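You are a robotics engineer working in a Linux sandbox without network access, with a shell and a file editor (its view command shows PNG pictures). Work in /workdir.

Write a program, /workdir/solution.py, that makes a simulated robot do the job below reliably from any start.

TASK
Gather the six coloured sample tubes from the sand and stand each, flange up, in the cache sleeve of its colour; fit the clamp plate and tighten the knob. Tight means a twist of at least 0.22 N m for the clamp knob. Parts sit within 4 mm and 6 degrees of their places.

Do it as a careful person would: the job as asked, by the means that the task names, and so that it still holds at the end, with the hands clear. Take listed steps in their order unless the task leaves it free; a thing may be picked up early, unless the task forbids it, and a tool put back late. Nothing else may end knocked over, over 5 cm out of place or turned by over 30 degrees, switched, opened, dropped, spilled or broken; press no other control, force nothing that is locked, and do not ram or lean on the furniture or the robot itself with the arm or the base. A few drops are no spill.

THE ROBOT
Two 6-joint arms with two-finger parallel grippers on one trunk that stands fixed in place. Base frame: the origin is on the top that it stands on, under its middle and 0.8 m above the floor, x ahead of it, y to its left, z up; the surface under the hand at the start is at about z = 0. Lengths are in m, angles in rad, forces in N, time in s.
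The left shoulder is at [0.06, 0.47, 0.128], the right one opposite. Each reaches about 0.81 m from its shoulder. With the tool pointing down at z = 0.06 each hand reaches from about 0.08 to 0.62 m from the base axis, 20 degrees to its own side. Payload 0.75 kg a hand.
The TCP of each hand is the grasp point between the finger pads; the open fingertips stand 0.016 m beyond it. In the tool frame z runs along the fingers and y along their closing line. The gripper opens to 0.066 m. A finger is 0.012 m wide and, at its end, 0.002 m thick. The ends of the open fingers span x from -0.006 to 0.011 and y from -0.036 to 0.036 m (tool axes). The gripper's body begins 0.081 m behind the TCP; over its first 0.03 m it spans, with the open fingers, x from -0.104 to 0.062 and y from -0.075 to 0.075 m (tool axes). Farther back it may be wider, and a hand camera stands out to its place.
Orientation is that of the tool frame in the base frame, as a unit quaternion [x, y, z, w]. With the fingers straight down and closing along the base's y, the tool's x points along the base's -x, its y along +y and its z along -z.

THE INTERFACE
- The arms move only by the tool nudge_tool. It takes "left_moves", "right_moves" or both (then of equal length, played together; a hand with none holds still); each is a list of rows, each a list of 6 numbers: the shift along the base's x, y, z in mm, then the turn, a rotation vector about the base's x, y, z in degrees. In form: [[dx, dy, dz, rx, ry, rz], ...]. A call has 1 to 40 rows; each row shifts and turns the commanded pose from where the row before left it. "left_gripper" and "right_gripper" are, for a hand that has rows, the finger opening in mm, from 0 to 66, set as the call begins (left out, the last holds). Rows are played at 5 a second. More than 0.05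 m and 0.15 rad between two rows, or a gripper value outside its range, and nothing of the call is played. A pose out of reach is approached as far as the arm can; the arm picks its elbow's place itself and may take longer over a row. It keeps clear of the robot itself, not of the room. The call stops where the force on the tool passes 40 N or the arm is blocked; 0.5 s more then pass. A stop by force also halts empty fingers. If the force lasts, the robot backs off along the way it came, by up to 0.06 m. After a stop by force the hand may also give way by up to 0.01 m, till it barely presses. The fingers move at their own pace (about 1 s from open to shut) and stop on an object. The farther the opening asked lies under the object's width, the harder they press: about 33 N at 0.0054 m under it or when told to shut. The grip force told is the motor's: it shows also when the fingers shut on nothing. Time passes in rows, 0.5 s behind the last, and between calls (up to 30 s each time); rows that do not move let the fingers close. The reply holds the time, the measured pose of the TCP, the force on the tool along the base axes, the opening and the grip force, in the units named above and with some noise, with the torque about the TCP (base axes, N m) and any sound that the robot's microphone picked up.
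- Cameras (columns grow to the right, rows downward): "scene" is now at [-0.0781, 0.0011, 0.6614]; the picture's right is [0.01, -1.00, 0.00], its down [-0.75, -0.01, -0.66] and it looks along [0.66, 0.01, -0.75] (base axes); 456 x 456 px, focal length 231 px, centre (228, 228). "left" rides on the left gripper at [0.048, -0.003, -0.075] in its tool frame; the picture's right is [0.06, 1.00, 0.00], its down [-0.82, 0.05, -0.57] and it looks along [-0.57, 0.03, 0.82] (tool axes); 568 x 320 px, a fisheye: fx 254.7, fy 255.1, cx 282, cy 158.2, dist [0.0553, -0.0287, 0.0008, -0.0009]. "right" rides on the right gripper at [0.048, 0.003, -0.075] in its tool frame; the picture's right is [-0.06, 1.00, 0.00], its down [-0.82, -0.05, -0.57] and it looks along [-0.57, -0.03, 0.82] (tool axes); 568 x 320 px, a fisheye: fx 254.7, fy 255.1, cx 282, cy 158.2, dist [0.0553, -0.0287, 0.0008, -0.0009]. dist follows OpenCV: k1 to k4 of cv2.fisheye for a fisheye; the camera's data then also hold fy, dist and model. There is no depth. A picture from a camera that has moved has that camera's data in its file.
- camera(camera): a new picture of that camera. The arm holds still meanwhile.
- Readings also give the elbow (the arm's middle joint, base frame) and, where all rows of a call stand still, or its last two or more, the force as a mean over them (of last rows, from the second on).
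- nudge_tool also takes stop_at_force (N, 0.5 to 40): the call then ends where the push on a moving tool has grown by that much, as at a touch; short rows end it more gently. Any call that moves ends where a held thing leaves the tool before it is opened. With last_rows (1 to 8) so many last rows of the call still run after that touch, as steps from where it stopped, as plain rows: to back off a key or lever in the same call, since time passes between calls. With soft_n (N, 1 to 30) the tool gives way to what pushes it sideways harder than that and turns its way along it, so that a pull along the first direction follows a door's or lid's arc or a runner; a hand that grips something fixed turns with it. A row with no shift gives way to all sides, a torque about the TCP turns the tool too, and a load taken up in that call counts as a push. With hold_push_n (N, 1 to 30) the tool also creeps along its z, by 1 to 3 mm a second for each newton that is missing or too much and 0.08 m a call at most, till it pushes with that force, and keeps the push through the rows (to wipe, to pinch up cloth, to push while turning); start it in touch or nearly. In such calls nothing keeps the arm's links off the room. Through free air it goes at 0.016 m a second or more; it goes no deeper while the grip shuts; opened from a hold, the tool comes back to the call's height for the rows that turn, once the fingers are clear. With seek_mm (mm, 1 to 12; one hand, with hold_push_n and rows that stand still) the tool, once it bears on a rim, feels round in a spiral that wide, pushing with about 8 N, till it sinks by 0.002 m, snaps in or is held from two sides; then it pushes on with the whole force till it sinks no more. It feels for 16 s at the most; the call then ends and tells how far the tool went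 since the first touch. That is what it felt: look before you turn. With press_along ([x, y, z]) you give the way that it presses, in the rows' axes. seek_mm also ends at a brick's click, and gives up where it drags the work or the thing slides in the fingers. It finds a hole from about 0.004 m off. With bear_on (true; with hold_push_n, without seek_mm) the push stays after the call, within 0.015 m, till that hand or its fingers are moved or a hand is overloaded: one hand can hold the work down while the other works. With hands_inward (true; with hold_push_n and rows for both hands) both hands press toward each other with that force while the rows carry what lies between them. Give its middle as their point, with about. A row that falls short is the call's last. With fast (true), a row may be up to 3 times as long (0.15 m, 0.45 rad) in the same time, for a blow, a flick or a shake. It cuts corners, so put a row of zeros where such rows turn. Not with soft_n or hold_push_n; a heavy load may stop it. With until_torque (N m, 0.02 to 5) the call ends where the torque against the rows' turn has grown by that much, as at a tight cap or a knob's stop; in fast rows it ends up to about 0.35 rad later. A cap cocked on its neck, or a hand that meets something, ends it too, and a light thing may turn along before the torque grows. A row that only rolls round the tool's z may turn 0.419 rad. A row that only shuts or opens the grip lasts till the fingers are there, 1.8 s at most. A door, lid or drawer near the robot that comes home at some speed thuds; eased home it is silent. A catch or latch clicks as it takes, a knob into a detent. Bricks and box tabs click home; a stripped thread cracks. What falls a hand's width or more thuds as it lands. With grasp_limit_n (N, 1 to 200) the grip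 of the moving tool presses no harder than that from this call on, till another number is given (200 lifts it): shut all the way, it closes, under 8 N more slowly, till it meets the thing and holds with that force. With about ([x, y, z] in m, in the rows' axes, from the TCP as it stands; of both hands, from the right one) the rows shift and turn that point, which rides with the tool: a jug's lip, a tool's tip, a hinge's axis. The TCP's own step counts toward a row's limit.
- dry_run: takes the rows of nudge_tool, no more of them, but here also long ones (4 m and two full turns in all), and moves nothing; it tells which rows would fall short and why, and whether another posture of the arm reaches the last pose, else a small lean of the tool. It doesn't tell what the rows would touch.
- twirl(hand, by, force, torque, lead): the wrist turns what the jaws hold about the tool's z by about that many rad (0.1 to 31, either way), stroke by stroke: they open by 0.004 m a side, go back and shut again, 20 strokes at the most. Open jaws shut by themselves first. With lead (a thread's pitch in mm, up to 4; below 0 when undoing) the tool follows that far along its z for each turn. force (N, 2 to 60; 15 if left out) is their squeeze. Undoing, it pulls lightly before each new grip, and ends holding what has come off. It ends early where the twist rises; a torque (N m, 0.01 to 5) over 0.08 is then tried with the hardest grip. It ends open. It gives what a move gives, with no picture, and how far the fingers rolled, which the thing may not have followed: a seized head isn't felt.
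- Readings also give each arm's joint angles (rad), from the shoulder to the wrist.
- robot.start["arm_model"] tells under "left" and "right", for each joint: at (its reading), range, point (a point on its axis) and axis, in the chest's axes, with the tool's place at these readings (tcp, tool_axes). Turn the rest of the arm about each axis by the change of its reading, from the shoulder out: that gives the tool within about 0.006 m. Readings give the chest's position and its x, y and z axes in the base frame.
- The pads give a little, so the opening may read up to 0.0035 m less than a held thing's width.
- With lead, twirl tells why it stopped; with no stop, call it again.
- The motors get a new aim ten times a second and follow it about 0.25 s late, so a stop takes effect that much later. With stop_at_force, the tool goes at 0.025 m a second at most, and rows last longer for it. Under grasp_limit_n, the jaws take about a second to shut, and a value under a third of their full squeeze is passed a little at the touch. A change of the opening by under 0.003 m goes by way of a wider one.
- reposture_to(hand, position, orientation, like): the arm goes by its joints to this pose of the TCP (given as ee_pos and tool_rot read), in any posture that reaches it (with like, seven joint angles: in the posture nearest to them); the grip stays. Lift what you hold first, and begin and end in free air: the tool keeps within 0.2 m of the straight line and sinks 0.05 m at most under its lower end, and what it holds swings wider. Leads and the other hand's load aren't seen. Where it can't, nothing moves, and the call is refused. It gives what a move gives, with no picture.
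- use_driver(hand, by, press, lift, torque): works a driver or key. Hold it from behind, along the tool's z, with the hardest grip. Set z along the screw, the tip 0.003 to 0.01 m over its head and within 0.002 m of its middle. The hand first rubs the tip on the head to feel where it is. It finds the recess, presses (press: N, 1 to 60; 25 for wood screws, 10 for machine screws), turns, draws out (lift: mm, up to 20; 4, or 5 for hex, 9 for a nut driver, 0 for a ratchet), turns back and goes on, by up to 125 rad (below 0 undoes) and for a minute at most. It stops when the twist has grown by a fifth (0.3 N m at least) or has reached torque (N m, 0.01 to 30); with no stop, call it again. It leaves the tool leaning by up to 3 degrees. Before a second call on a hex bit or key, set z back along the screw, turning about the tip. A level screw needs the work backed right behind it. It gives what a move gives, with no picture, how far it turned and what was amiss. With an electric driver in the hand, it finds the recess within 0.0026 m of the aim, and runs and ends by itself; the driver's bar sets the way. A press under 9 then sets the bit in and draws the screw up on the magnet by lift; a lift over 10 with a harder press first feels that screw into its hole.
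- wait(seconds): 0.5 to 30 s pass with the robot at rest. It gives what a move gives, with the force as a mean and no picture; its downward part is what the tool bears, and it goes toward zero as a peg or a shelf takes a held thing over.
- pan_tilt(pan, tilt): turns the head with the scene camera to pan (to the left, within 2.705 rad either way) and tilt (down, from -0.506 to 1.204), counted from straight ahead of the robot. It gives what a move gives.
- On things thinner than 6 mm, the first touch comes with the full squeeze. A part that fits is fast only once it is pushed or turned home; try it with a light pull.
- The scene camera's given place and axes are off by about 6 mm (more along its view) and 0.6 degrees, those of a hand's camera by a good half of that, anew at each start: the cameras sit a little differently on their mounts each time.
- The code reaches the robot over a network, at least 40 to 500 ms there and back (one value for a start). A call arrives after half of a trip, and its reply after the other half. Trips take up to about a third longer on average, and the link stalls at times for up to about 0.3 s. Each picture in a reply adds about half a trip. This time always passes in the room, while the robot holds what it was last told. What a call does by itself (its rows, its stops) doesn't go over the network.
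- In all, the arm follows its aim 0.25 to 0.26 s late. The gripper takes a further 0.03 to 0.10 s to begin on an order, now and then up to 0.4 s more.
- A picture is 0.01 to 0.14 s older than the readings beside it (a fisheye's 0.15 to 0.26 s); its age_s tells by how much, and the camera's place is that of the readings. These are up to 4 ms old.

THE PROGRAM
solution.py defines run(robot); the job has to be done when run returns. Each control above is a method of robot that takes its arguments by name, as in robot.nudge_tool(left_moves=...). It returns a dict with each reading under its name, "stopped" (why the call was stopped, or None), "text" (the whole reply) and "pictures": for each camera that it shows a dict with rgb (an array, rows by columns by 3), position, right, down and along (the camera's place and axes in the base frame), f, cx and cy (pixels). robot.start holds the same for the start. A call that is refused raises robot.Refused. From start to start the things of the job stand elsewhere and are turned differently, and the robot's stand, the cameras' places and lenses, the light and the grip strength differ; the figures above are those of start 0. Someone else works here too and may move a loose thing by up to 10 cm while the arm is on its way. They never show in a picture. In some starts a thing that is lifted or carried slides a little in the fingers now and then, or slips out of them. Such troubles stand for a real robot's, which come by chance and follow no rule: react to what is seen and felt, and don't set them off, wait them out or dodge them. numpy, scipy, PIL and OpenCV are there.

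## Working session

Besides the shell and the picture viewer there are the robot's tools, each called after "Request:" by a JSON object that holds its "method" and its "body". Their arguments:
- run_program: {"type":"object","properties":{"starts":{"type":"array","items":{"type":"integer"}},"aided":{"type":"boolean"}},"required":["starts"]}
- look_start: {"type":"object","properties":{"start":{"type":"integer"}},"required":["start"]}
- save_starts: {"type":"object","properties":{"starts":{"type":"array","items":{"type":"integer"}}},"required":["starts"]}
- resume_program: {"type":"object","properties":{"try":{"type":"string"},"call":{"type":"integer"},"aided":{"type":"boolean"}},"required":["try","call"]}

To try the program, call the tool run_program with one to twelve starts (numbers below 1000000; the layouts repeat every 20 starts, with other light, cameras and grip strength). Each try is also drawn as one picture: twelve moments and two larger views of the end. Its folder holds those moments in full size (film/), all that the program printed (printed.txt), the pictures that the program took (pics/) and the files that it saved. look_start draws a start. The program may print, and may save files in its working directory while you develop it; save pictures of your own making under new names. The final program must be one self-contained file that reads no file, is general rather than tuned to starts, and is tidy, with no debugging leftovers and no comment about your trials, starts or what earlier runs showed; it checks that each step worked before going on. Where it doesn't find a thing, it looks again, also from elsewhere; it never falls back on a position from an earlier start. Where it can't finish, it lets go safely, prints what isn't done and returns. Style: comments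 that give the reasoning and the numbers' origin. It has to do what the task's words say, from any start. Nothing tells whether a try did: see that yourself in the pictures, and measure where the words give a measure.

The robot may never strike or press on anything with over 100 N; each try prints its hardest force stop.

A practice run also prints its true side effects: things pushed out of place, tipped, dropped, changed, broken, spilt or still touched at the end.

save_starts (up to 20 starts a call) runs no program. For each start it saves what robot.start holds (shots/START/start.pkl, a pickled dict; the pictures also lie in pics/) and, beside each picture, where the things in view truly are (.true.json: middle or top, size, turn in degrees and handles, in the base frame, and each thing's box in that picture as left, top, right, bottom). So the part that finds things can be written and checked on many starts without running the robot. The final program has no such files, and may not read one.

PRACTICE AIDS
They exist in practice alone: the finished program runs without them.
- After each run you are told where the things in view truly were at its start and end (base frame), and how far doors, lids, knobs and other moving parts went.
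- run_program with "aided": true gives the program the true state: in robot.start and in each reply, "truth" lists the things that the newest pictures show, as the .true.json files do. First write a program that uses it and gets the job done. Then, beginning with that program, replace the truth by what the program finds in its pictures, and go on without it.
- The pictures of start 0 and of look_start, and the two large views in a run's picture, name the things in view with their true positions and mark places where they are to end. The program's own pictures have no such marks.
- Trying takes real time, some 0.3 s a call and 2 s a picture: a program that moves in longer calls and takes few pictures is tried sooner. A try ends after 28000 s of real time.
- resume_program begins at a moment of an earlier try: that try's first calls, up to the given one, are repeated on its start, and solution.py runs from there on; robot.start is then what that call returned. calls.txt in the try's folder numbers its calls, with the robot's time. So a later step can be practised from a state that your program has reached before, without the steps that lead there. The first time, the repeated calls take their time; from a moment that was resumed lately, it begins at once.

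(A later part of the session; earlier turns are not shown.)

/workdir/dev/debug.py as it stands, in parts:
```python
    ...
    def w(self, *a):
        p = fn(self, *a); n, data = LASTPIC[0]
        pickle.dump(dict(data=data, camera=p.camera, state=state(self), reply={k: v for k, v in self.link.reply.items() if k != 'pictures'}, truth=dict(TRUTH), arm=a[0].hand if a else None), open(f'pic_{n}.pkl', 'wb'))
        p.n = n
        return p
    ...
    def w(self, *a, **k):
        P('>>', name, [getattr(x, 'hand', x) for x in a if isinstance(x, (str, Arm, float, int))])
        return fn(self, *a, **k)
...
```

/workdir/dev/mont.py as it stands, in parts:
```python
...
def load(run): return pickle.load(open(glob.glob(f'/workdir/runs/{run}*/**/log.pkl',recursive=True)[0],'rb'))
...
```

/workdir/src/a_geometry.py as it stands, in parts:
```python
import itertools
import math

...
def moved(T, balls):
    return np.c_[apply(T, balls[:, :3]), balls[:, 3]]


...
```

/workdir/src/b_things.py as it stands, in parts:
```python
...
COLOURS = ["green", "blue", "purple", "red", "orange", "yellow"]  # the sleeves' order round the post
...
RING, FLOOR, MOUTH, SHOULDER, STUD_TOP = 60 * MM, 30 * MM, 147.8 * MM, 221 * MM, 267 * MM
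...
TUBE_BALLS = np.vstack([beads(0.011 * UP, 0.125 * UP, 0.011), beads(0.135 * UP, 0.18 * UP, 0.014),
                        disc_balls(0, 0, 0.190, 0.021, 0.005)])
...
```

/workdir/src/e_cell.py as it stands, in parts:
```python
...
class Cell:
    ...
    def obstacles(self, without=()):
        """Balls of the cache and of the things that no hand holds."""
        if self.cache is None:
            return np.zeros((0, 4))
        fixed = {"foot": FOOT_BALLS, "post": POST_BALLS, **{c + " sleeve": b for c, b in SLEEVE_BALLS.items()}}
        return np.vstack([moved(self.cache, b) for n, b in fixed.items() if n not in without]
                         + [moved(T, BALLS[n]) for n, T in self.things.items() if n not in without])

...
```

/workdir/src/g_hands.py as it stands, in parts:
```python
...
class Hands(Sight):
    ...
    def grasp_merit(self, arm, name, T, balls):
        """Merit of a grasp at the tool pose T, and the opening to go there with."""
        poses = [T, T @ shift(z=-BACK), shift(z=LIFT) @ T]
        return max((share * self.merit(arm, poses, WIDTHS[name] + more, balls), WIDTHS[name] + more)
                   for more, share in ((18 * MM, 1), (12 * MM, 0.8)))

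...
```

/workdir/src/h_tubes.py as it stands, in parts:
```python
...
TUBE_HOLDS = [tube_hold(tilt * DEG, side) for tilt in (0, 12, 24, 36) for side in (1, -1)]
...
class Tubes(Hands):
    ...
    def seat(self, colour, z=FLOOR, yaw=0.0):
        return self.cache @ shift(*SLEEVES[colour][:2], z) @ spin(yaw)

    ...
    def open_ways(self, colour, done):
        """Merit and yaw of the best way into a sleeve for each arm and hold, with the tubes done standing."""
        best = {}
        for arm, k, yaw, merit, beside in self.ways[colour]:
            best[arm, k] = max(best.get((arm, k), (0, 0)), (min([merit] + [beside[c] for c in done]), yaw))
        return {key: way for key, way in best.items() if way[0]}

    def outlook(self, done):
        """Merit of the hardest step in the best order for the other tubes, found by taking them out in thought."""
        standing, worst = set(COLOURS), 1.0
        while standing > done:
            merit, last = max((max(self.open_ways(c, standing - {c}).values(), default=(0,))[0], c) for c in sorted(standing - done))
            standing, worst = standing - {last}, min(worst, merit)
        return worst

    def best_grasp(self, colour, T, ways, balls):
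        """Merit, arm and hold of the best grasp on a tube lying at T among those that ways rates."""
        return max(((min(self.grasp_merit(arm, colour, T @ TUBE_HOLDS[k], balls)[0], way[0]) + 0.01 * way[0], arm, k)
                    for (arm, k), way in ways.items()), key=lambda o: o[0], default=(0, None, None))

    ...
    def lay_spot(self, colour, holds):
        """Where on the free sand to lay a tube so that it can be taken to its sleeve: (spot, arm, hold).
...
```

```bash
cd /workdir && cat src/f_sight.py src/g_hands.py
```

```text
# ---------------------------------------------------------------- looking

GOOD = 0.52  # share of an outline that finds its edge; a shape in the wrong place or way round gets under half
# Standard deviations of the calibration's unknowns, after the task's figures: the joints' zero errors
# (the roll has most of the 2 to 6 degrees), the camera's mount (3 mm, 0.35 degrees), the cache's pose.
ARM_SPREAD = np.r_[np.array([1, 1, 1, 1.5, 1.5, 6]) * DEG, [3 * MM] * 3, [0.35 * DEG] * 3]
CACHE_SPREAD = np.array([0.03, 0.03, 0.5 * MM, 0.1 * DEG, 0.1 * DEG, 0.1])
# Where plate and knob are stowed on the cache's foot.
STOWED = {"plate": shift(0, 0.1675, 0.044), "knob": shift(-0.082, 0.087, 0.030)}


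def landmarks(name, T):
    """Points of a thing that a camera should see."""
    if name in COLOURS:
        return apply(T, np.outer(np.linspace(0, TUBE_LENGTH, 9), UP))
    radius, top = (0.07, 4 * MM) if name == "plate" else (0.02, KNOB_HEIGHT)
    return apply(T, [radius * heading(a) + top * UP for a in np.arange(8) * 45 * DEG])


class Sight(Cell):
    def __init__(self, robot):
        super().__init__(robot)
        self.head = told_pose(self.link.reply["pictures"]["scene"])
        self.sightings = []  # per picture of the cache: arm, its readings, the camera in the cache's frame, weight

    def pieces(self, arm, q):
        """What may stand in the view of an arm's camera: its own fingers and the other gripper."""
        other = self.other(arm)
        return gripper(tool_at(arm.hand, q), OPEN)[:2] + gripper(other.tool, other.width)

    def picture(self, arm):
        data = self.link.call("camera", camera=arm.hand)["pictures"][arm.hand]
        other = self.other(arm)
        return Picture(data, arm.tool @ arm.mount, gripper(arm.tool, arm.width)[:2] + gripper(other.tool, other.width))

    def overview(self):
        """The head camera's picture, with the empty hands out of the way."""
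        for arm in self.arms:
            if not arm.load:
                self.park(arm)
        data = self.link.call("camera", camera="scene")["pictures"]["scene"]
        return Picture(data, self.head, [p for arm in self.arms for p in gripper(arm.tool, arm.width)])

    def vantages(self, arm, points, balls, clear, ranges, pitches, rolls=(0,), bodies=()):
        """Postures that aim the camera at the points: (share of them seen, angles, camera pose)."""
        middle, found = points.mean(0), []
        bearing = math.atan2(*(middle - shoulder(arm.hand))[1::-1])
        # The fingers leave free the picture's middle and, more widely, the part beyond their tips.
        for far, pitch, swing, roll, rise in itertools.product(ranges, pitches, range(-60, 61, 15), rolls, (0, 20)):
            T = aimed(bearing + swing * DEG, pitch * DEG) @ spin(roll * DEG)
            camera = T @ arm.mount
            T[:3, 3] = middle - apply(camera, far * np.array([0, -math.sin(rise * DEG), math.cos(rise * DEG)]))
            q = solve(arm.hand, T, -0.05)
            if q is not None and self.room(arm.hand, q, OPEN, balls) > clear:
                view = View(arm.lens, T @ arm.mount, self.pieces(arm, q))
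                found.append((view.sees(points, bodies).mean(), q, view.camera))
        return found

    def calibrate(self):
        """Find the cache, and the arms' errors from six different looks at it with each hand."""
        picture = self.overview()
        guess = spot_cache(picture)
        if guess is None:
            raise Trouble("the cache is not in view")
        self.cache = fit_thing(picture, CACHE, guess, [0.01, 0.01, 1e-5, 1e-5, 1e-5, 0.1], reaches=(4, 3, 2)).bodies[0][1]
        for arm in self.arms:
            points = apply(self.cache, [at + z * UP for at in SLEEVES.values() for z in (0.04, 0.14, 0.14)] + [0.22 * UP])
            # Until they are found, keep off all that may lie on the sand, and 45 mm off the cache.
            options = [q for seen, q, _ in self.vantages(arm, points, self.obstacles(), 0.045, (0.22, 0.3), (35, 55, 75, 95),
                                                         (-50, 0, 50))
                       if seen > 0.85 and self.room(arm.hand, q - 0, OPEN, np.zeros((0, 4))) > 0.079
                       and tool_at(arm.hand, q)[2, 3] > 0.15]
            taken = []
            while len(taken) < 6:
                if not options:
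                    raise Trouble(f"the {arm.hand} camera does not find the cache")
                done = [q for q in taken] or [arm.q]
                apart = [min(np.linalg.norm(q - p) for p in done) for q in options]
                q = options.pop(np.argmax(apart) if taken else np.argmin(apart))
                self.travel(arm, q, OPEN)
                if self.sight_cache(arm, self.picture(arm), first=not taken):
                    taken.append(q)
            self.park(arm)
        self.head = fit_camera(picture, self.head, [(CACHE, self.cache)], (6 * MM, 0.6 * DEG), (6, 4, 3, 2)).camera

    def sight_cache(self, arm, picture, first=False):
        """Add a picture of the cache to the calibration; returns whether the cache was found in it."""
        bodies, camera, fits = self.bodies(), picture.camera, []
        for roll in (0, -7, 7) if first else (0,):
            picture.look_from(camera @ inverse(arm.mount) @ spin(roll * DEG) @ arm.mount)
            swing_onto(picture, bodies[:1])
            fits.append(fit_camera(picture, picture.camera, bodies, (0.015, 4 * DEG)))
        fit = max(fits, key=lambda f: f.share[0])
        fit = fit_camera(picture, fit.camera, bodies, (0.015, 4 * DEG), (4, 3))
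        if fit.share[0] < GOOD or fit.found[0] < 100:
            return False
        # Constant errors describe an arm to about 0.5 mm and 0.1 degrees only.
        weight = np.linalg.cholesky(np.linalg.inv(fit.covariance + np.diag(np.repeat([0.5 * MM, 0.1 * DEG], 3) ** 2))).T
        self.sightings.append((arm, arm.q - arm.zero, inverse(self.cache) @ fit.camera, weight))
        level = shift(*self.cache[:2, 3]) @ spin(math.atan2(self.cache[1, 0], self.cache[0, 0]))
        spread = np.r_[ARM_SPREAD, ARM_SPREAD, CACHE_SPREAD]

        def errors(x):
            own = dict(zip(self.arms, (x * spread)[:24].reshape(2, 12)))
            cache, rows = level @ small((x * spread)[24:]), [x]
            for a, angles, seen, w in self.sightings:
                off = inverse(cache @ seen) @ tool_at(a.hand, angles + own[a][:6]) @ a.told_mount @ small(own[a][6:])
                rows.append(w @ np.r_[off[:3, 3], rotvec(off[:3, :3])])
            return np.concatenate(rows)

        x = least_squares(errors, np.zeros(30), loss="soft_l1", f_scale=2.5).x * spread
        for a, own in zip(self.arms, x[:24].reshape(2, 12)):
            a.zero, a.mount = own[:6], a.told_mount @ small(own[6:])
        self.cache = level @ small(x[24:])
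        return True

    def guesses(self, picture, name, count):
        """Rough poses at which a picture may show a loose thing."""
        others = self.bodies(name)
        if name in COLOURS:
            return spot_tube(Plan(picture, 18 * MM, others), name, count)
        paint, radius, top = ("yellow", 0.075, 4 * MM) if name == "plate" else ("dark", 0.02, 15 * MM)
        return [self.cache @ STOWED[name]] + [shift(at[0], at[1], z) for z in (0, FLOOR) for at in
                                              spot_disc(Plan(picture, z + top, others), paint, radius, count)]

    def confirm(self, picture, name, guesses):
        """Fit a loose thing from each guess; the best fit becomes its pose if it is a good one."""
        others, shape, fits = self.bodies(name), SHAPES[name], []
        for guess in guesses:
            if picture.sees(landmarks(name, guess), others).mean() > 0.4:
                fits.append(fit_thing(picture, shape, guess, [0.01, 0.01, 1 * MM, 0.01, 0.01, 0.08 if name in COLOURS else 1e-5],
                                      others, (8, 5, 3, 3)))
        fit = max(fits, key=lambda f: f.share[0], default=None)
        if fit is None or fit.share[0] < GOOD or fit.found[0] < 30:
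            return False
        T = fit.bodies[0][1]
        self.things[name] = frame(T[:3, 2], -UP if lean(T) > 0.5 else heading(0), T[:3, 3])
        return True

    def look_at(self, points, without=None):
        """A picture of points near the sand from the free hand that sees them best, or None."""
        options = []
        for arm in self.arms:
            if not arm.load:
                balls = np.vstack([self.obstacles(), self.balls_of(self.other(arm))]) if self.other(arm).load else self.obstacles()
                for seen, q, camera in self.vantages(arm, points, balls, 0.035, (0.24, 0.3, 0.38), (70, 90, 110), (-60, 0, 60),
                                                     self.bodies(without)):
                    way = points.mean(0) - camera[:3, 3]
                    if tool_at(arm.hand, q)[2, 3] > 0.11:
                        score = 2 * seen - 2 * np.linalg.norm(way) - 0.5 * unit(way)[2] - 0.15 * np.linalg.norm((q - arm.q) * LEVER)
                        options.append((score, arm, q))
        if not options:
            return None
        _, arm, q = max(options, key=lambda o: o[0])
        self.travel(arm, q, OPEN)
        return self.picture(arm)

    def hints(self, name, known, overview):
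        """Places to look for a thing at: where it was left, where the head camera suggests, then all over."""
        yield from known
        hints = self.guesses(overview or self.overview(), name, 3)[::2 if name in COLOURS else 1]
        yield from sorted(hints, key=lambda T: np.linalg.norm(T[:2, 3] - self.cache[:2, 3]) > 0.5)[:3]
        yield from (lying(x, y, 0) for y in (0.15, -0.15, 0.3, -0.3, 0) for x in (0.3, 0.5))

    def locate(self, name, overview=None, hint=None):
        """Find a loose thing in a close picture."""
        self.things.pop(name, None)
        for T in self.hints(name, [] if hint is None else [hint], overview):
            picture = self.look_at(landmarks(name, T), name)
            if picture and self.confirm(picture, name, self.guesses(picture, name, 2)):
                return
        raise Trouble(f"the {name} was not found")


# ---------------------------------------------------------------- taking, watching and letting go

BACK, LIFT = 60 * MM, 60 * MM  # the straight stretches before and after a grasp
WIDTHS = {**{c: 27 * MM for c in COLOURS}, "plate": 30 * MM, "knob": 39 * MM}  # across the part that is gripped


def in_jaws(grip):
    """The pose of a round thing in the tool frame, its x axis toward the fingertips."""
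    return frame(grip[:3, 2], UP, grip[:3, 3])


class Hands(Sight):
    def merit(self, arm, poses, opening, balls):
        """1 and a little more for tool poses with 12 mm of room and 0.15 rad of range to spare, 0 for none."""
        angles = [solve(arm.hand, T) for T in poses]
        if any(q is None for q in angles):
            return 0.0
        # Fingertips come within 9 mm of the sand by design, so the sand counts as lying deeper.
        room = min(self.room(arm.hand, q, opening, balls, sand=-10 * MM) for q in angles) / (12 * MM)
        spare = min(leeway(q) for q in angles) / 0.15
        return max(0.0, min(room, spare, 1) * (1 + 0.05 * min(room, 2) + 0.05 * min(spare, 3)))

    def grasp_merit(self, arm, name, T, balls):
        """Merit of a grasp at the tool pose T, and the opening to go there with."""
        poses = [T, T @ shift(z=-BACK), shift(z=LIFT) @ T]
        return max((share * self.merit(arm, poses, WIDTHS[name] + more, balls), WIDTHS[name] + more)
                   for more, share in ((18 * MM, 1), (12 * MM, 0.8)))

    def holds(self, arm, name):
        # The pads give by up to 3.5 mm, and a tube that slides off its collar is 20 mm thick.
        return -0.011 < arm.width - WIDTHS[name] < 0.004

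    def take(self, arm, name, hold):
        """Pick a thing up with the tool at the pose hold in its frame."""
        self.travel(arm, solve(arm.hand, self.things[name] @ hold @ shift(z=-BACK), 0.1), OPEN)
        if not self.confirm(self.picture(arm), name, [self.things[name]]):
            del self.things[name]
            raise Trouble(f"the {name} is no longer where it was")
        T = self.things[name] @ hold
        merit, opening = self.grasp_merit(arm, name, T, self.obstacles([name]))
        if not merit:
            raise Trouble(f"no room to grasp the {name}")
        arm.glide(T @ shift(z=-0.02), opening=opening)
        arm.settle(T @ shift(z=-0.02), 2 * MM, tries=2)
        if arm.glide(T, 0.25) or arm.settle(T, 2 * MM, tries=2) > 5 * MM:
            arm.glide(T @ shift(z=-BACK), free=False)
            raise Trouble(f"the hand was held up on its way to the {name}")
        arm.jaws(0)
        thing = self.things.pop(name)
        if not self.holds(arm, name):
            arm.jaws(opening)
            arm.glide(T @ shift(z=-BACK), free=False)
            raise Trouble(f"the jaws missed the {name}")
        # Closing, the jaws bring the thing's axis into their middle plane.
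        grip = inverse(arm.tool) @ thing
        grip[1, 2:] = 0
        arm.load, arm.grip = name, in_jaws(grip)
        arm.glide(shift(z=LIFT) @ T, 0.35)
        self.check_load(arm)

    def check_load(self, arm):
        if not self.holds(arm, arm.load):
            name, arm.load = arm.load, None
            raise Trouble(f"the {name} slipped out of the fingers")

    def station(self, arm, points, postures):
        """Bring the other hand's camera to watch points, clear of the postures that arm is going to take."""
        watcher, options = self.other(arm), []
        balls = np.vstack([self.obstacles()] + [self.balls_of(arm, q) + (0, 0, 0, 0.015) for q in (arm.q, *postures)])
        for seen, q, camera in self.vantages(watcher, points, balls, 0.025, (0.19, 0.24, 0.3), (25, 40, 55, 70), (0,)):
            way = points.mean(0) - camera[:3, 3]
            # A thing can slide only across the jaws' closing line, which shows best when looking along that line.
            score = 3 * seen + 0.7 * abs(unit(way) @ arm.tool[:3, 1]) - 3 * np.linalg.norm(way)
            options.append((score - 0.2 * np.linalg.norm((q - watcher.q) * LEVER), q, camera))
        if not options:
            raise Trouble("no place to watch from")
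        options = sorted(options, key=lambda o: -o[0])[:25]
        bodies = self.bodies(arm.load)
        best = max(options, key=lambda o: o[0] + 2 * View(watcher.lens, o[2], []).sees(points, bodies, 0.025).mean())
        self.travel(watcher, best[1], OPEN)

    def watch(self, arm):
        """Measure with the other hand's camera how the load sits in the jaws, against the cache in the same picture."""
        self.check_load(arm)
        picture = self.picture(self.other(arm))
        camera, tool, shape = picture.camera, arm.tool, SHAPES[arm.load]
        cache, *rest = self.bodies(arm.load)
        # The calibrated arms are good to 1.5 mm and 0.3 degrees; in the jaws' plane the load is freer.
        spread = np.r_[[1.5 * MM] * 3, [0.3 * DEG] * 3, 8 * MM, 1.5 * MM, 8 * MM, 0.7 * DEG, 6 * DEG, 0.7 * DEG]

        def fit_from(grip, reaches):
            return Fit(picture, lambda x: (camera @ small(x[:6]), [cache, (shape, tool @ small(x[6:]) @ grip), *rest]),
                       spread, 2, reaches)

        fit = fit_from(arm.grip, (10, 6, 3, 3))
        if fit.share[1] < GOOD + 0.1:  # it may have slid along its axis or swung about the pads
            fit = max([fit] + [fit_from(pose(turn((0, swing * DEG, 0))) @ arm.grip @ shift(z=slide * MM), (10, 5, 3))
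                               for swing in (-30, -18, -8, 0, 8, 18, 30) for slide in (-14, 0, 14)], key=lambda f: f.found[1])
        if fit.share[1] < GOOD - 0.05 or fit.found[1] < 30:
            raise Trouble(f"the {arm.load} is not seen in the fingers")
        arm.grip = in_jaws(inverse(tool) @ fit.bodies[1][1])

    def release(self, arm, T):
        """Let go of the load, which then rests at T, and draw the hand off by the roomiest way."""
        name, arm.load = arm.load, None
        self.things[name] = T
        tool, balls, options = arm.tool, self.obstacles(), []
        back = -tool[:3, 2]
        for opening, way in itertools.product((OPEN, arm.width + 0.028, arm.width + 0.02), (back, back * (1, 1, 0), UP)):
            path = line(arm.hand, tool, shift(*BACK * unit(way)) @ tool) if np.linalg.norm(way) > 0.3 else None
            if path:
                opening = min(opening, OPEN)
                rooms = [min(self.room(arm.hand, q, opening, balls, sand=-0.01), 0.02) for q in path]
                options.append((min(rooms) + 0.5 * np.mean(rooms) + 0.5 * rooms[-1], opening, path))
        if not options:
            raise Trouble(f"the hand cannot draw off from the {name}")
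        _, opening, path = max(options, key=lambda o: o[0])
        arm.jaws(opening)
        arm.follow(path, 0.4)
```

```bash
cd /workdir && cat src/h_tubes.py dev/debug.py dev/x2.py dev/x3.py dev/t2.py dev/fake.py dev/m2.py dev/mont.py dev/dbg.py; ls runs
```

```text
# ---------------------------------------------------------------- the tubes

def tube_hold(tilt, side):
    """Tool pose in a lying tube's frame, leaning toward the flange by tilt, with the camera on either side.

    The pads span both collars, 148 mm from the tip. The fingertips stay 9 mm over the sand, where they
    pass over the crumbs, which are up to 8 mm high.
    """
    T = frame(heading(0, tilt), side * heading(0, tilt + 90 * DEG), 148 * MM * UP) @ shift(x=-2.5 * MM)
    lowest = apply(lying(0, 0, 0) @ T, [(-6 * MM, 0, 16 * MM), (11 * MM, 0, 16 * MM)])[:, 2].min()
    return T @ shift(z=(lowest - 9 * MM) / math.cos(tilt))


# The more the tool leans, the less of the pads is on the tube, so the less that hold is worth.
TUBE_HOLDS = [tube_hold(tilt * DEG, side) for tilt in (0, 12, 24, 36) for side in (1, -1)]
WORTH = np.repeat([1, 1, 0.9, 0.75], 2)
HOVER = MOUTH + 25 * MM
YAWS = np.arange(-180, 180, 10) * DEG


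class Tubes(Hands):
    def __init__(self, robot):
        super().__init__(robot)
        self.done = set()
        self.ways = {}
        self.sand = None  # the sand is known to reach this far toward the robot

    def seat(self, colour, z=FLOOR, yaw=0.0):
        return self.cache @ shift(*SLEEVES[colour][:2], z) @ spin(yaw)

    def stroke(self, colour, yaw, hold):
        """Tool poses on the way down into a sleeve."""
        return [self.seat(colour, z, yaw) @ hold for z in (FLOOR, (FLOOR + HOVER) / 2, HOVER)]

    def list_ways(self):
        """All ways to stand each tube in, with their merit beside the bare cache and beside each other tube."""
        bare = self.obstacles(COLOURS)
        for colour in COLOURS:
            self.ways[colour] = []
            for arm, k, yaw in itertools.product(self.arms, range(len(TUBE_HOLDS)), YAWS):
                poses = self.stroke(colour, yaw, TUBE_HOLDS[k])
                merit = WORTH[k] * self.merit(arm, poses, 46 * MM, bare)
                if merit:
                    beside = {c: self.merit(arm, poses[:2], 46 * MM, moved(self.seat(c), TUBE_BALLS[-32:]))
                              for c in COLOURS if c != colour}
                    self.ways[colour].append((arm, k, yaw, merit, beside))

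    def open_ways(self, colour, done):
        """Merit and yaw of the best way into a sleeve for each arm and hold, with the tubes done standing."""
        best = {}
        for arm, k, yaw, merit, beside in self.ways[colour]:
            best[arm, k] = max(best.get((arm, k), (0, 0)), (min([merit] + [beside[c] for c in done]), yaw))
        return {key: way for key, way in best.items() if way[0]}

    def outlook(self, done):
        """Merit of the hardest step in the best order for the other tubes, found by taking them out in thought."""
        standing, worst = set(COLOURS), 1.0
        while standing > done:
            merit, last = max((max(self.open_ways(c, standing - {c}).values(), default=(0,))[0], c) for c in sorted(standing - done))
            standing, worst = standing - {last}, min(worst, merit)
        return worst

    def best_grasp(self, colour, T, ways, balls):
        """Merit, arm and hold of the best grasp on a tube lying at T among those that ways rates."""
        return max(((min(self.grasp_merit(arm, colour, T @ TUBE_HOLDS[k], balls)[0], way[0]) + 0.01 * way[0], arm, k)
                    for (arm, k), way in ways.items()), key=lambda o: o[0], default=(0, None, None))

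    def next_tube(self, skip):
        """The tube that is easiest now and does not bar the way to another sleeve."""
        options = []
        for colour in sorted(set(COLOURS) - self.done - skip):
            ways = self.open_ways(colour, self.done)
            merit, arm, k = self.best_grasp(colour, self.things[colour], ways, self.obstacles([colour]))
            # Laying a tube down to grasp it anew is worth as much as a cramped grasp.
            options.append((min(max(merit, 0.45), 1) + 3 * self.outlook(self.done | {colour}) + 0.01 * merit, colour))
        return max(options)[1]

    def lay_spot(self, colour, holds):
        """Where on the free sand to lay a tube so that it can be taken to its sleeve: (spot, arm, hold).

        holds lists the (merit, arm, tool pose in the tube's frame) with which it may be laid down.
        """
        balls, ways, options = self.obstacles([colour]), self.open_ways(colour, self.done), []
        ways = {key: way for key, way in ways.items() if way[0] > 0.7 * max(w[0] for w in ways.values())}
        for x, y, yaw in itertools.product(self.sand + np.arange(0.02, 0.2, 0.04), np.arange(-0.3, 0.31, 0.05), YAWS[::3]):
            spot = lying(x, y, yaw)
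            tube = moved(spot, TUBE_BALLS)
            free = gap(tube, balls) if (tube[:, 0] - tube[:, 3]).min() > self.sand else 0
            if free > 0.025:
                onward = self.best_grasp(colour, spot, ways, balls)[0]
                for merit, arm, hold in holds if onward > 0.3 else ():
                    merit = min(merit, onward, self.grasp_merit(arm, colour, spot @ hold, balls)[0])
                    options.append((merit + 3 * min(free, 0.06) * (merit > 0), spot, arm, hold))
        best = max(options, key=lambda o: o[0], default=(0,))
        if not best[0]:
            raise Trouble(f"no place to lay the {colour} tube down")
        return best[1:]

    def lay(self, arm, spot):
        T = spot @ inverse(arm.grip)
        self.travel(arm, solve(arm.hand, shift(z=LIFT) @ T, 0.1))
        self.check_load(arm)
        arm.glide(shift(z=0.015) @ T)
        arm.glide(shift(z=-1 * MM) @ T, 0.15, free=False)
        name = arm.load
        self.release(arm, spot)

    def place_tube(self, colour):
        """One attempt to bring a tube from the sand into its sleeve, or to where that can be done from."""
        balls, T = self.obstacles([colour]), self.things[colour]
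        ways = self.open_ways(colour, self.done)
        merit, arm, k = self.best_grasp(colour, T, ways, balls)
        if merit < 0.45 * max((way[0] for way in ways.values()), default=1):
            holds = [(worth * self.grasp_merit(arm, colour, T @ hold, balls)[0], arm, hold)
                     for arm in self.arms for hold, worth in zip(TUBE_HOLDS, WORTH)]
            spot, arm, hold = self.lay_spot(colour, [h for h in holds if h[0]])
            self.take(arm, colour, hold)
            self.lay(arm, spot)
            self.locate(colour, hint=spot)
            return
        self.take(arm, colour, TUBE_HOLDS[k])
        self.stand(arm, colour)

    def best_yaw(self, arm, colour):
        """The side from which to lower the tube as it now sits in the jaws."""
        balls = self.obstacles()
        merit, yaw = max((self.merit(arm, self.stroke(colour, yaw, inverse(arm.grip)), 46 * MM, balls), yaw)
                         for yaw in np.arange(-180, 180, 5) * DEG)
        if merit < 0.1:
            raise Trouble(f"the {colour} tube sits too badly in the jaws")
        return yaw

    def stand(self, arm, colour):
        yaw = self.best_yaw(arm, colour)

        def tool(z):
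            return self.seat(colour, z, yaw) @ inverse(arm.grip)

        postures = [solve(arm.hand, T, 0.1) for T in self.stroke(colour, yaw, inverse(arm.grip))]
        self.travel(arm, postures[-1], later=postures)
        self.check_load(arm)
        points = np.vstack([landmarks(colour, self.seat(colour, HOVER))[:7], apply(self.seat(colour, MOUTH), [(0, 0, 0), (0, 0, -0.03)])])
        self.station(arm, points, postures)
        self.watch(arm)
        ends = apply(arm.grip, [(0, 0, 0), (0.02, 0, 0.08), (0, 0.02, 0.08)])
        arm.glide(tool(MOUTH + 8 * MM), 0.3)
        arm.settle(tool(MOUTH + 8 * MM), 1.5 * MM, ends)
        arm.glide(tool(MOUTH - 25 * MM), 0.15, free=False)
        tip = apply(inverse(self.seat(colour, 0)) @ arm.tool @ arm.grip, (0, 0, 0))
        if tip[2] > MOUTH - 15 * MM:
            arm.glide(tool(HOVER), 0.3, free=False)
            raise Trouble(f"the {colour} tube caught on its sleeve")
        arm.glide(tool(FLOOR - 1 * MM), 0.3, free=False)
        self.release(arm, self.seat(colour))
        self.confirm(self.picture(self.other(arm)), colour, [self.seat(colour)])
        self.things[colour] = self.seat(colour)
        self.done.add(colour)


# ======== DEV ONLY
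import pickle, time as _time, os
np.set_printoptions(precision=4, suppress=True, linewidth=200)
LOG = []; EVENTS = []; NCALL = [0]; JOB = [None]
def P(*a):
    j = JOB[0]
    with open('dbg.txt', 'a') as f: print(f"[{NCALL[0]} {j.link.reply['clock'] if j else 0:.0f}s cpu{_time.process_time():.0f}]", *a, file=f)
def mm(v): return np.round(np.asarray(v) * 1000, 1)
TRUTH = {}
_call = Link.call
def call(self, name, **k):
    NCALL[0] += 1
    r = _call(self, name, **k)
    for t in r.get('truth') or []: TRUTH[t['name']] = t
    LOG.append((name, k, {a: b for a, b in r.items() if a != 'pictures'}))
    if r.get('stopped'): P('STOPPED', name, r['stopped'], r['text'][:300])
    if 'sound' in r.get('text', '').lower() or 'short' in r.get('text', '').lower(): P('TEXT', [l for l in r['text'].split('\n') if 'sound' in l.lower() or 'short' in l.lower()])
    if name == 'camera': LASTPIC[0] = (NCALL[0], r['pictures'][k['camera']])
    return r
LASTPIC = [None]
Link.call = call
_follow = Arm.follow
def follow(self, path, *a, **k):
    q0 = self.q
    r = _follow(self, path, *a, **k)
    T = tool_at(self.hand, path[-1])
    P(' follow', self.hand, 'to', mm(T[:3, 3]).round(), 'd', ((path[-1] - q0) * 1000).round().astype(int), 'e', ((self.q - path[-1]) * 1000).round().astype(int), 'mm', mm(self.tool[:3, 3] - T[:3, 3]), 'w', mm(self.width), 'F', self.reading('ft_force'), 'sag', (self.sag*1000).round().astype(int))
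    return r
Arm.follow = follow
def state(job):
    return dict(cache=job.cache, things=dict(job.things), head=job.head, extra={k: v for k, v in job.__dict__.items() if k in ('done', 'sand')},
                sightings=[(job.arms.index(s[0]),) + tuple(s[1:]) for s in job.sightings],
                arms=[{k: v for k, v in a.__dict__.items() if k not in ('link', 'lens')} for a in job.arms])
def restore(job, s):
    job.cache, job.things, job.head = s['cache'], dict(s['things']), s['head']; job.__dict__.update(s['extra'])
    job.sightings = [(job.arms[x[0]],) + tuple(x[1:]) for x in s['sightings']]
    for a, d in zip(job.arms, s['arms']): a.__dict__.update(d)
def checkpoint(job, tag=''):
    pickle.dump(state(job), open(f'state_{NCALL[0]}.pkl', 'wb')); P('checkpoint', NCALL[0], tag)
def _wrap_pic(fn):
    def w(self, *a):
        p = fn(self, *a); n, data = LASTPIC[0]
        pickle.dump(dict(data=data, camera=p.camera, state=state(self), reply={k: v for k, v in self.link.reply.items() if k != 'pictures'}, truth=dict(TRUTH), arm=a[0].hand if a else None), open(f'pic_{n}.pkl', 'wb'))
        p.n = n
        return p
    return w
Sight.picture = _wrap_pic(Sight.picture); Sight.overview = _wrap_pic(Sight.overview)
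def truth_err(name, T):
    t = TRUTH.get(name + ' sample tube') or TRUTH.get('clamp ' + name)
    if not t: return ''
    return f"truth off {mm(apply(T, (t['size'][2] / 2) * UP) - t['centre'])} tilt {t['tilt']} yaw {t['yaw']}"
_sc = Sight.sight_cache
def sight_cache(self, arm, picture, **k):
    r = _sc(self, arm, picture, **k)
    P('sight_cache', arm.hand, r, 'zero', np.degrees(arm.zero).round(2), 'mount', mm((inverse(arm.told_mount) @ arm.mount)[:3, 3]), 'cache', mm(self.cache[:3, 3]), np.degrees(rotvec(self.cache[:3, :3])).round(2))
    if r:
        a, ang, seen, w = self.sightings[-1]; off = inverse(self.cache @ seen) @ arm.tool @ arm.mount
        P('   resid', mm(off[:3, 3]), np.degrees(rotvec(off[:3, :3])).round(2), 'whit', (w @ np.r_[off[:3, 3], rotvec(off[:3, :3])]).round(1))
    return r
Sight.sight_cache = sight_cache
_fit = Fit.__init__
FITS = []
def fit_init(self, *a, **k):
    _fit(self, *a, **k); FITS.append((np.round(self.share, 2).tolist(), np.round(self.found).tolist()))
Fit.__init__ = fit_init
_cf = Sight.confirm
def confirm(self, picture, name, guesses):
    FITS.clear(); r = _cf(self, picture, name, guesses)
    P('confirm', name, r, FITS, (mm(self.things[name][:3, 3]), truth_err(name, self.things[name])) if r else '')
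    return r
Sight.confirm = confirm
def save_log(): pickle.dump(LOG, open('log.pkl', 'wb'))
import glob as _glob, traceback
def resumed(robot, cls, run, n, start):
    class R:
        def __getattr__(s, k): return getattr(robot, k)
    r = R(); r.start = pickle.load(open(f'/workdir/shots/{start}/start.pkl', 'rb'))
    j = JOB[0] = cls(r); d = _glob.glob(f'/workdir/runs/{run}_*')[0]
    if os.path.exists(f'{d}/state_{n}.pkl'): restore(j, pickle.load(open(f'{d}/state_{n}.pkl', 'rb')))
    else: restore(j, pickle.load(open(f'{d}/pic_{n}.pkl', 'rb'))['state'])
    NCALL[0] = n
    j.link.reply = robot.start
    if 'left_joint angles' not in robot.start: j.link.reply = pickle.load(open(f'{d}/pic_{n}.pkl', 'rb'))['reply']
    return j
_watch = Hands.watch
def watch(self, arm, *a, **k):
    FITS.clear(); g0 = arm.grip; T0 = arm.tool @ g0
    try: return _watch(self, arm, *a, **k)
    finally:
        if arm.load:
            d = arm.grip @ inverse(g0); T = arm.tool @ arm.grip
            P('watch', arm.load, FITS[:1], len(FITS), 'grip change', mm(d[:3, 3]), np.degrees(rotvec(d[:3, :3])).round(1), 'origin in cache', mm((inverse(self.cache) @ T)[:3, 3]), 'lean', round(lean(T) / DEG, 1), truth_err(arm.load, T))
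Hands.watch = watch
def _trace(cls, name):
    fn = getattr(cls, name)
    def w(self, *a, **k):
        P('>>', name, [getattr(x, 'hand', x) for x in a if isinstance(x, (str, Arm, float, int))])
        return fn(self, *a, **k)
    setattr(cls, name, w)
for _n in ('take', 'release', 'station'): _trace(Hands, _n)
for _n in ('stand', 'lay', 'place_tube'): _trace(Tubes, _n)
_jaws = Arm.jaws
def jaws(self, o):
    _jaws(self, o); P(' jaws', self.hand, mm(o), '->', mm(self.width), self.reading('grip_force'))
Arm.jaws = jaws
def run(robot):
    j = resumed(robot, Tubes, '008', 50, 6)
    for a in j.arms: a.__dict__.pop('play', None)
    try:
        j.sand = min(landmarks(c, j.things[c])[:, 0].min() for c in COLOURS) - .025
        j.list_ways()
        for k in range(7):
            j.place_tube(j.next_tube(set())); checkpoint(j)
    finally: save_log()
def run(robot):
    j = resumed(robot, Tubes, '008', 50, 6)
    for a in j.arms: a.__dict__.pop('play', None)
    a = j.arms[1]; c = 'red'
    def tr():
        t = TRUTH[c + ' sample tube']; return t['centre'], t['tilt'], t['yaw']
    def hold_of(s, clear, tilt, side):
        H = frame(heading(0, tilt * DEG), side * heading(0, (tilt + 90) * DEG), s * MM * UP) @ shift(-2.5 * MM, 0, 0)
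        low = apply(lying(0, 0, 0) @ H, [(-.006, 0, .016), (.011, 0, .016)])[:, 2].min()
        return H @ shift(z=(low - clear * MM) / math.cos(tilt * DEG))
    try:
        j.travel(a, solve('right', j.things[c] @ hold_of(160, 10, 0, -1) @ shift(z=-.08)), OPEN)
        j.confirm(j.picture(a), c, [j.things[c]]); off = apply(j.things[c], .0975 * UP) - tr()[0]
        for tilt, side in ((0, -1), (15, -1), (30, -1), (40, -1)):
            for s, clear in ((160, 10), (153, 10), (147, 10), (141, 10), (160, 7), (147, 7), (147, 13)):
                m, _, yaw = tr(); tube = lying(m[0] + off[0], m[1] + off[1], (yaw - 90 + .5) * DEG)
                T = tube @ hold_of(s, clear, tilt, side)
                a.glide(T, .4, opening=.042); a.settle(T, 1.2 * MM, tries=3); a.jaws(0); w0 = a.width
                g = mm(apply(inverse(tube) @ a.tool, (.0025, 0, .016)))
                T0 = a.tool; a.glide(shift(z=.03) @ T0, .5); t1 = tr()[1] - 0
                a.nudge([[0, 0, 25, 0, 0, 0], [0, 0, -25, 0, 0, 0]] * 2); t2 = tr()[1]
                print(tilt, side, s, clear, 'tip at', g, 'w', mm(w0), mm(a.width), 'tilt', t1, t2)
                if a.width > .015: a.glide(shift(z=.001) @ T0, .3, free=False)
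                a.jaws(.042)
    finally: save_log()
exec(open('fake.py').read())
print(len(TUBE_BALLS),TUBE_BALLS[-32][2])
for k in (0,1,2):
    j=world(k,Tubes);t0=time.time();j.list_ways();print('layout',k,{c:len(w) for c,w in j.ways.items()},time.time()-t0,j.outlook(set()))
    while len(j.done)<6:
        t0=time.time();c=j.next_tube(set());ways=j.open_ways(c,j.done);balls=j.obstacles([c])
        m,arm,kk=j.best_grasp(c,j.things[c],ways,balls)
        print(' ',c,round(m,2),arm.hand,kk,np.round(np.array(ways[arm,kk])*[1,57.3],2),{(a.hand[0],q):round(float(w[0]),2) for (a,q),w in ways.items()},round(time.time()-t0,1))
        if m<.45*max(w[0] for w in ways.values()):
            holds=[(j.grasp_merit(a,c,j.things[c]@h,balls)[0],a,h) for a in j.arms for h in TUBE_HOLDS]
            spot,a,h=j.lay_spot(c,[h for h in holds if h[0]]);j.things[c]=spot
            print('    relay',a.hand,apply(spot,.0975*UP),spot[:3,2],round(time.time()-t0,1));continue
        j.done.add(c);j.things[c]=j.seat(c)
exec(open('/workdir/dev/dbg.py').read())
class FR:
    Refused=ValueError
    def __init__(s,k): s.start=pickle.load(open(f'/workdir/shots/{k}/start.pkl','rb'))
def world(k,cls):
    j=cls(FR(k));tr={t['name']:t for t in json.load(open(f'/workdir/shots/{k}/pics/000_scene.true.json'))['things']}
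    p=tr['clamp plate']['centre'];j.cache=shift(p[0],p[1]-.1675)
    for n in STOWED: j.things[n]=j.cache@STOWED[n]
    for c in COLOURS:
        m,yaw=truth_tube(tr[c+' sample tube']);j.things[c]=lying(m[0],m[1],yaw)
    j.sand=min(landmarks(c,j.things[c])[:,0].min() for c in COLOURS)-.025
    return j
from mont import *
import re
fs=sorted(glob.glob(f'/workdir/runs/{sys.argv[1]}_*/pic_*.pkl'),key=lambda f:int(re.findall(r'pic_(\d+)',f)[0]))
num=lambda f:int(re.findall(r'pic_(\d+)',f)[0])
if len(sys.argv)>3: fs=[f for f in fs if num(f) in set(map(int,sys.argv[3].split(',')))] if ',' in sys.argv[3] else [f for f in fs if int(sys.argv[3].split('-')[0])<=num(f)<=int(sys.argv[3].split('-')[1])]
D=[pickle.load(open(f,'rb')) for f in fs]
sc=float(sys.argv[2]) if len(sys.argv)>2 else 1
mont([d['data']['rgb'][::-1,::-1] if d['arm'] else d['data']['rgb'][100:420] for d in D],'/workdir/v/a.png',cols=max(1,int(3.01/sc)),sc=sc,labels=[(num(f),d['arm']) for f,d in zip(fs,D)])
import sys,pickle,glob,numpy as np
from PIL import Image,ImageDraw
def mont(ims,out,cols=3,sc=1,labels=None):
    w=max(i.shape[1] for i in ims);h=max(i.shape[0] for i in ims);w,h=int(w*sc),int(h*sc)
    W=Image.new('RGB',(cols*w,-(-len(ims)//cols)*h))
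    for k,i in enumerate(ims):
        im=Image.fromarray(np.ascontiguousarray(i)).resize((int(i.shape[1]*sc),int(i.shape[0]*sc)),Image.BICUBIC)
        if labels: ImageDraw.Draw(im).text((3,3),str(labels[k]),fill=(0,255,255))
        W.paste(im,((k%cols)*w,(k//cols)*h))
    W.save(out)
def load(run): return pickle.load(open(glob.glob(f'/workdir/runs/{run}*/**/log.pkl',recursive=True)[0],'rb'))
def pics(L): return [(i,c,p) for i,(n,k,d) in enumerate(L) for c,p in d.get('pictures',{}).items()]
import sys,pickle,glob,json,time
sys.path.insert(0,'/workdir/dev')
from mont import *
for _f in sorted(glob.glob('/workdir/src/[a-y]_*.py')): exec(compile(open(_f).read(),_f,'exec'))
np.set_printoptions(precision=4,suppress=True,linewidth=200)
def overlay(pic,bodies,sc=3,count=None,flip=True,crop=True):
    im=cv2.resize((pic.rgb*255).astype(np.uint8),None,fx=sc,fy=sc,interpolation=cv2.INTER_CUBIC);U=[]
    for i in range(count or len(bodies)):
        E=Edges(pic,bodies,i,3);w=E.match(np.zeros(len(E.uv)),.8)[1]/E.weight;U.append(E.uv)
        for u,ww in zip(E.uv,w): cv2.circle(im,tuple(np.round((u+.5)*sc-.5).astype(int).tolist()),1,(0,255,255) if ww>.5 else (255,0,255),-1)
    U=np.vstack(U)
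    if crop and len(U):
        a=np.maximum((U.min(0)-20)*sc,0).astype(int);b=((U.max(0)+20)*sc).astype(int);im=im[a[1]:b[1],a[0]:b[0]]
    return im[::-1,::-1] if flip and pic.lens.bend is not None else im
def truth_tube(t):
    a=math.radians(t['yaw']-90);b=math.radians(t['tilt'])
    return np.array(t['centre']),a
002_start1
003_start6
004_start6
005_start6
006_start6
007_start6
008_start6
009_start6
010_start6
011_start6
```

View /workdir/start0/pics/000_scene.png

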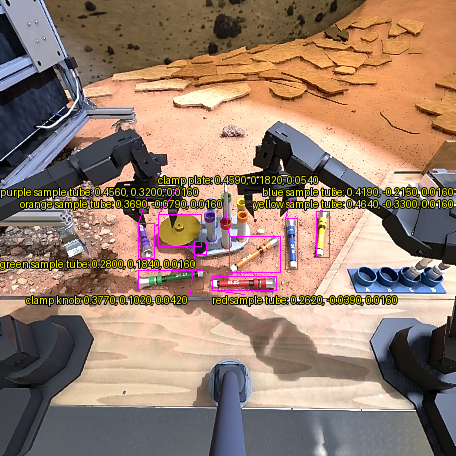

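```bash
cd /workdir && python - <<'E'
import re
p='src/h_tubes.py';s=open(p).read()
a=s.index('    def outlook(');b=s.index('    def lay_spot(')
s=s[:a]+'''    def best_grasp(self, colour, T, ways, balls):
        """Merit, arm and hold of the best grasp on a tube lying at T among those that ways rates."""
        return max(((min(self.grasp_merit(arm, colour, T @ TUBE_HOLDS[k], balls)[0], way[0]) + 0.01 * way[0], arm, k)
                    for (arm, k), way in ways.items()), key=lambda o: o[0], default=(0, None, None))

    def next_tube(self):
        """The first tube of the best order: a standing tube may bar a sleeve, and a lying one a grasp."""
        loose = frozenset(COLOURS) - self.done
        fixed = self.obstacles(loose)

        @functools.cache
        def grasp(colour, arm, k, other, lies):
            balls = fixed if other == colour else moved(self.things[other] if lies else self.seat(other), TUBE_BALLS)
            return self.grasp_merit(arm, colour, self.things[colour] @ TUBE_HOLDS[k], balls)[0]

        @functools.cache
        def order(left):
            options = []
            for colour in sorted(left):
                ways = self.open_ways(colour, set(COLOURS) - left)
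                merit = max((min(way, max(RELAY * way, min(grasp(colour, *key, c, c in left) for c in loose)))
                             for key, (way, _) in ways.items()), default=0)
                options.append((math.log(merit + 1e-3) + order(left - {colour})[0], colour))
            return max(options, default=(0, None))

        return order(loose)[1]

'''+s[b:]
s=s.replace('''HOVER = MOUTH''','''RELAY = 0.45  # laying a tube down to grasp it anew is worth as much as a cramped grasp
HOVER = MOUTH''')
s=s.replace("if merit < 0.45 * max(","if merit < RELAY * max(")
open(p,'w').write(s)
p='src/a_geometry.py';s=open(p).read()
s=s.replace('import itertools\n','import functools\nimport itertools\n');open(p,'w').write(s)
p='dev/t2.py';s=open(p).read()
s=s.replace(',j.outlook(set())','').replace('next_tube(set())','next_tube()').replace(",{(a.hand[0],q):round(float(w[0]),2) for (a,q),w in ways.items()}",",round(max(w[0] for w in ways.values()),2)");open(p,'w').write(s)
E
python --version; cd dev && python t2.py
```

```text
Python 3.13.15
45 0.135
layout 0 {'green': 32, 'blue': 62, 'purple': 124, 'red': 166, 'orange': 121, 'yellow': 66} 10.631037950515747
  red 1.23 right 3 [ 1.22 20.  ] 1.22 3.7
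  green 1.12 left 3 [  1.11 -90.01] 1.11 2.5
  orange 1.14 right 3 [ 1.22 80.01] 1.22 1.3
  yellow 1.18 right 0 [  1.18 100.01] 1.2 0.7
  blue 0.01 left 2 [  1.22 -90.01] 1.22 0.3
    relay right [ 0.3348 -0.1     0.016 ] [-0.4993  0.8648  0.0523] 5.3
  purple 1.18 left 2 [  1.22 -80.01] 1.22 0.5
  blue 1.19 left 3 [  1.2  -90.01] 1.2 0.1
layout 1 {'green': 49, 'blue': 66, 'purple': 136, 'red': 169, 'orange': 139, 'yellow': 77} 16.064972400665283
  red 1.23 right 3 [ 1.22 20.  ] 1.22 3.9
  orange 1.14 right 3 [ 1.22 80.01] 1.22 2.1
  green 1.15 left 3 [  1.14 -90.01] 1.2 1.0
  yellow 1.16 right 0 [  1.19 110.01] 1.2 0.6
  blue 0.01 left 2 [  1.22 -90.01] 1.22 0.3
    relay right [ 0.2448 -0.      0.016 ] [0.     0.9986 0.0523] 5.4
  blue 1.23 left 3 [   1.22 -100.01] 1.22 0.6
  purple 1.18 left 3 [  1.2  -90.01] 1.2 0.2
layout 2 {'green': 33, 'blue': 60, 'purple': 117, 'red': 169, 'orange': 126, 'yellow': 65} 14.67184066772461
  red 1.23 right 3 [ 1.22 20.  ] 1.22 3.2
  orange 1.14 right 3 [ 1.22 80.01] 1.22 1.7
  green 1.07 left 3 [  1.06 -80.01] 1.06 1.0
  yellow 1.15 right 0 [  1.17 100.01] 1.18 0.6
  blue 0.01 left 2 [  1.22 -90.01] 1.22 0.2
    relay right [ 0.2948 -0.      0.016 ] [0.     0.9986 0.0523] 3.6
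  blue 1.23 left 3 [  1.22 -90.01] 1.22 0.5
  purple 1.18 left 3 [  1.2  -80.01] 1.2 0.2
```

```bash
cd /workdir && python - <<'E'
import json
for k in (0,1,2):
    d=json.load(open(f'shots/{k}/pics/000_scene.true.json'))
    print(k,[ (t['name'],[round(x,3) for x in t['centre']],t['size']) for t in d['things'] if 'tube' not in t['name']])
E
cat runs/009_start6/printed.txt | cut -c1-200 | tail -20; ls runs/009_start6
```

```text
0 [('clamp plate', [0.459, 0.182, 0.054], [0.15, 0.15, 0.02]), ('clamp knob', [0.377, 0.102, 0.042], [0.04, 0.04, 0.024]), ('crust crumb', [0.304, -0.079, 0.004], [0.013, 0.011, 0.007]), ('crust crumb', [0.316, 0.143, 0.004], [0.011, 0.009, 0.007]), ('crust crumb', [0.338, 0.157, 0.004], [0.014, 0.01, 0.008]), ('crust crumb', [0.334, -0.152, 0.004], [0.013, 0.012, 0.008]), ('crust crumb', [0.251, 0.198, 0.004], [0.009, 0.008, 0.008]), ('crust crumb', [0.309, 0.233, 0.004], [0.012, 0.01, 0.007]), ('crust crumb', [0.255, 0.152, 0.003], [0.011, 0.009, 0.006]), ('crust crumb', [0.353, 0.211, 0.004], [0.011, 0.009, 0.007])]
1 [('clamp plate', [0.409, 0.132, 0.054], [0.15, 0.15, 0.02]), ('clamp knob', [0.327, 0.052, 0.042], [0.04, 0.04, 0.024]), ('crust crumb', [0.339, 0.113, 0.003], [0.011, 0.009, 0.006]), ('sample cache', [0.399, 0.021, 0.134], [0.282, 0.189, 0.267]), ('crust crumb', [0.303, 0.161, 0.004], [0.011, 0.009, 0.007]), ('crust crumb', [0.288, 0.107, 0.004], [0.014, 0.01, 0.008]), ('crust crumb', [0.266, 0.093, 0.004], [0.011, 0.009, 0.007]), ('crust crumb', [0.259, 0.183, 0.004], [0.012, 0.01, 0.007]), ('crust crumb', [0.254, -0.129, 0.004], [0.013, 0.011, 0.007]), ('crust crumb', [0.303, 0.233, 0.002], [0.01, 0.007, 0.007])]
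2 [('clamp plate', [0.459, 0.132, 0.054], [0.15, 0.15, 0.02]), ('clamp knob', [0.377, 0.052, 0.042], [0.04, 0.04, 0.024]), ('crust crumb', [0.304, -0.129, 0.004], [0.013, 0.011, 0.007]), ('crust crumb', [0.307, -0.085, 0.004], [0.015, 0.01, 0.008]), ('crust crumb', [0.334, -0.202, 0.004], [0.013, 0.012, 0.008]), ('crust crumb', [0.377, -0.21, 0.003], [0.01, 0.009, 0.006]), ('crust crumb', [0.269, -0.213, 0.004], [0.013, 0.011, 0.008]), ('crust crumb', [0.314, -0.238, 0.003], [0.013, 0.009, 0.007]), ('crust crumb', [0.304, -0.253, 0.003], [0.008, 0.008, 0.005]), ('sample cache', [0.45, 0.021, 0.134], [0.282, 0.189, 0.267])]
  File "<frozen runpy>", line 203, in _run_module_as_main
  File "<frozen runpy>", line 88, in _run_code
  File "solution.py", line 1460, in run
    j.place_tube(j.next_tube(set())); checkpoint(j)
    ~~~~~~~~~~~~^^^^^^^^^^^^^^^^^^^^
  File "solution.py", line 1445, in w
    return fn(self, *a, **k)
  File "solution.py", line 1310, in place_tube
    self.stand(arm, colour)
    ~~~~~~~~~~^^^^^^^^^^^^^
  File "solution.py", line 1445, in w
    return fn(self, *a, **k)
  File "solution.py", line 1328, in stand
    self.travel(arm, postures[-1], later=postures)
    ~~~~~~~~~~~^^^^^^^^^^^^^^^^^^^^^^^^^^^^^^^^^^^
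  File "solution.py", line 891, in travel
    raise Trouble(f"the {arm.hand} arm did not get there: {stopped}")
<run_path>.Trouble: the right arm did not get there: stopped in row 11 (right hand): the held thing left the tool; the commanded pose is now the measured one
calls.txt
dbg.txt
film
film.png
log.pkl
pic_53.pkl
pic_60.pkl
pic_68.pkl
pic_71.pkl
pics
printed.txt
solution.py
state_68.pkl
```

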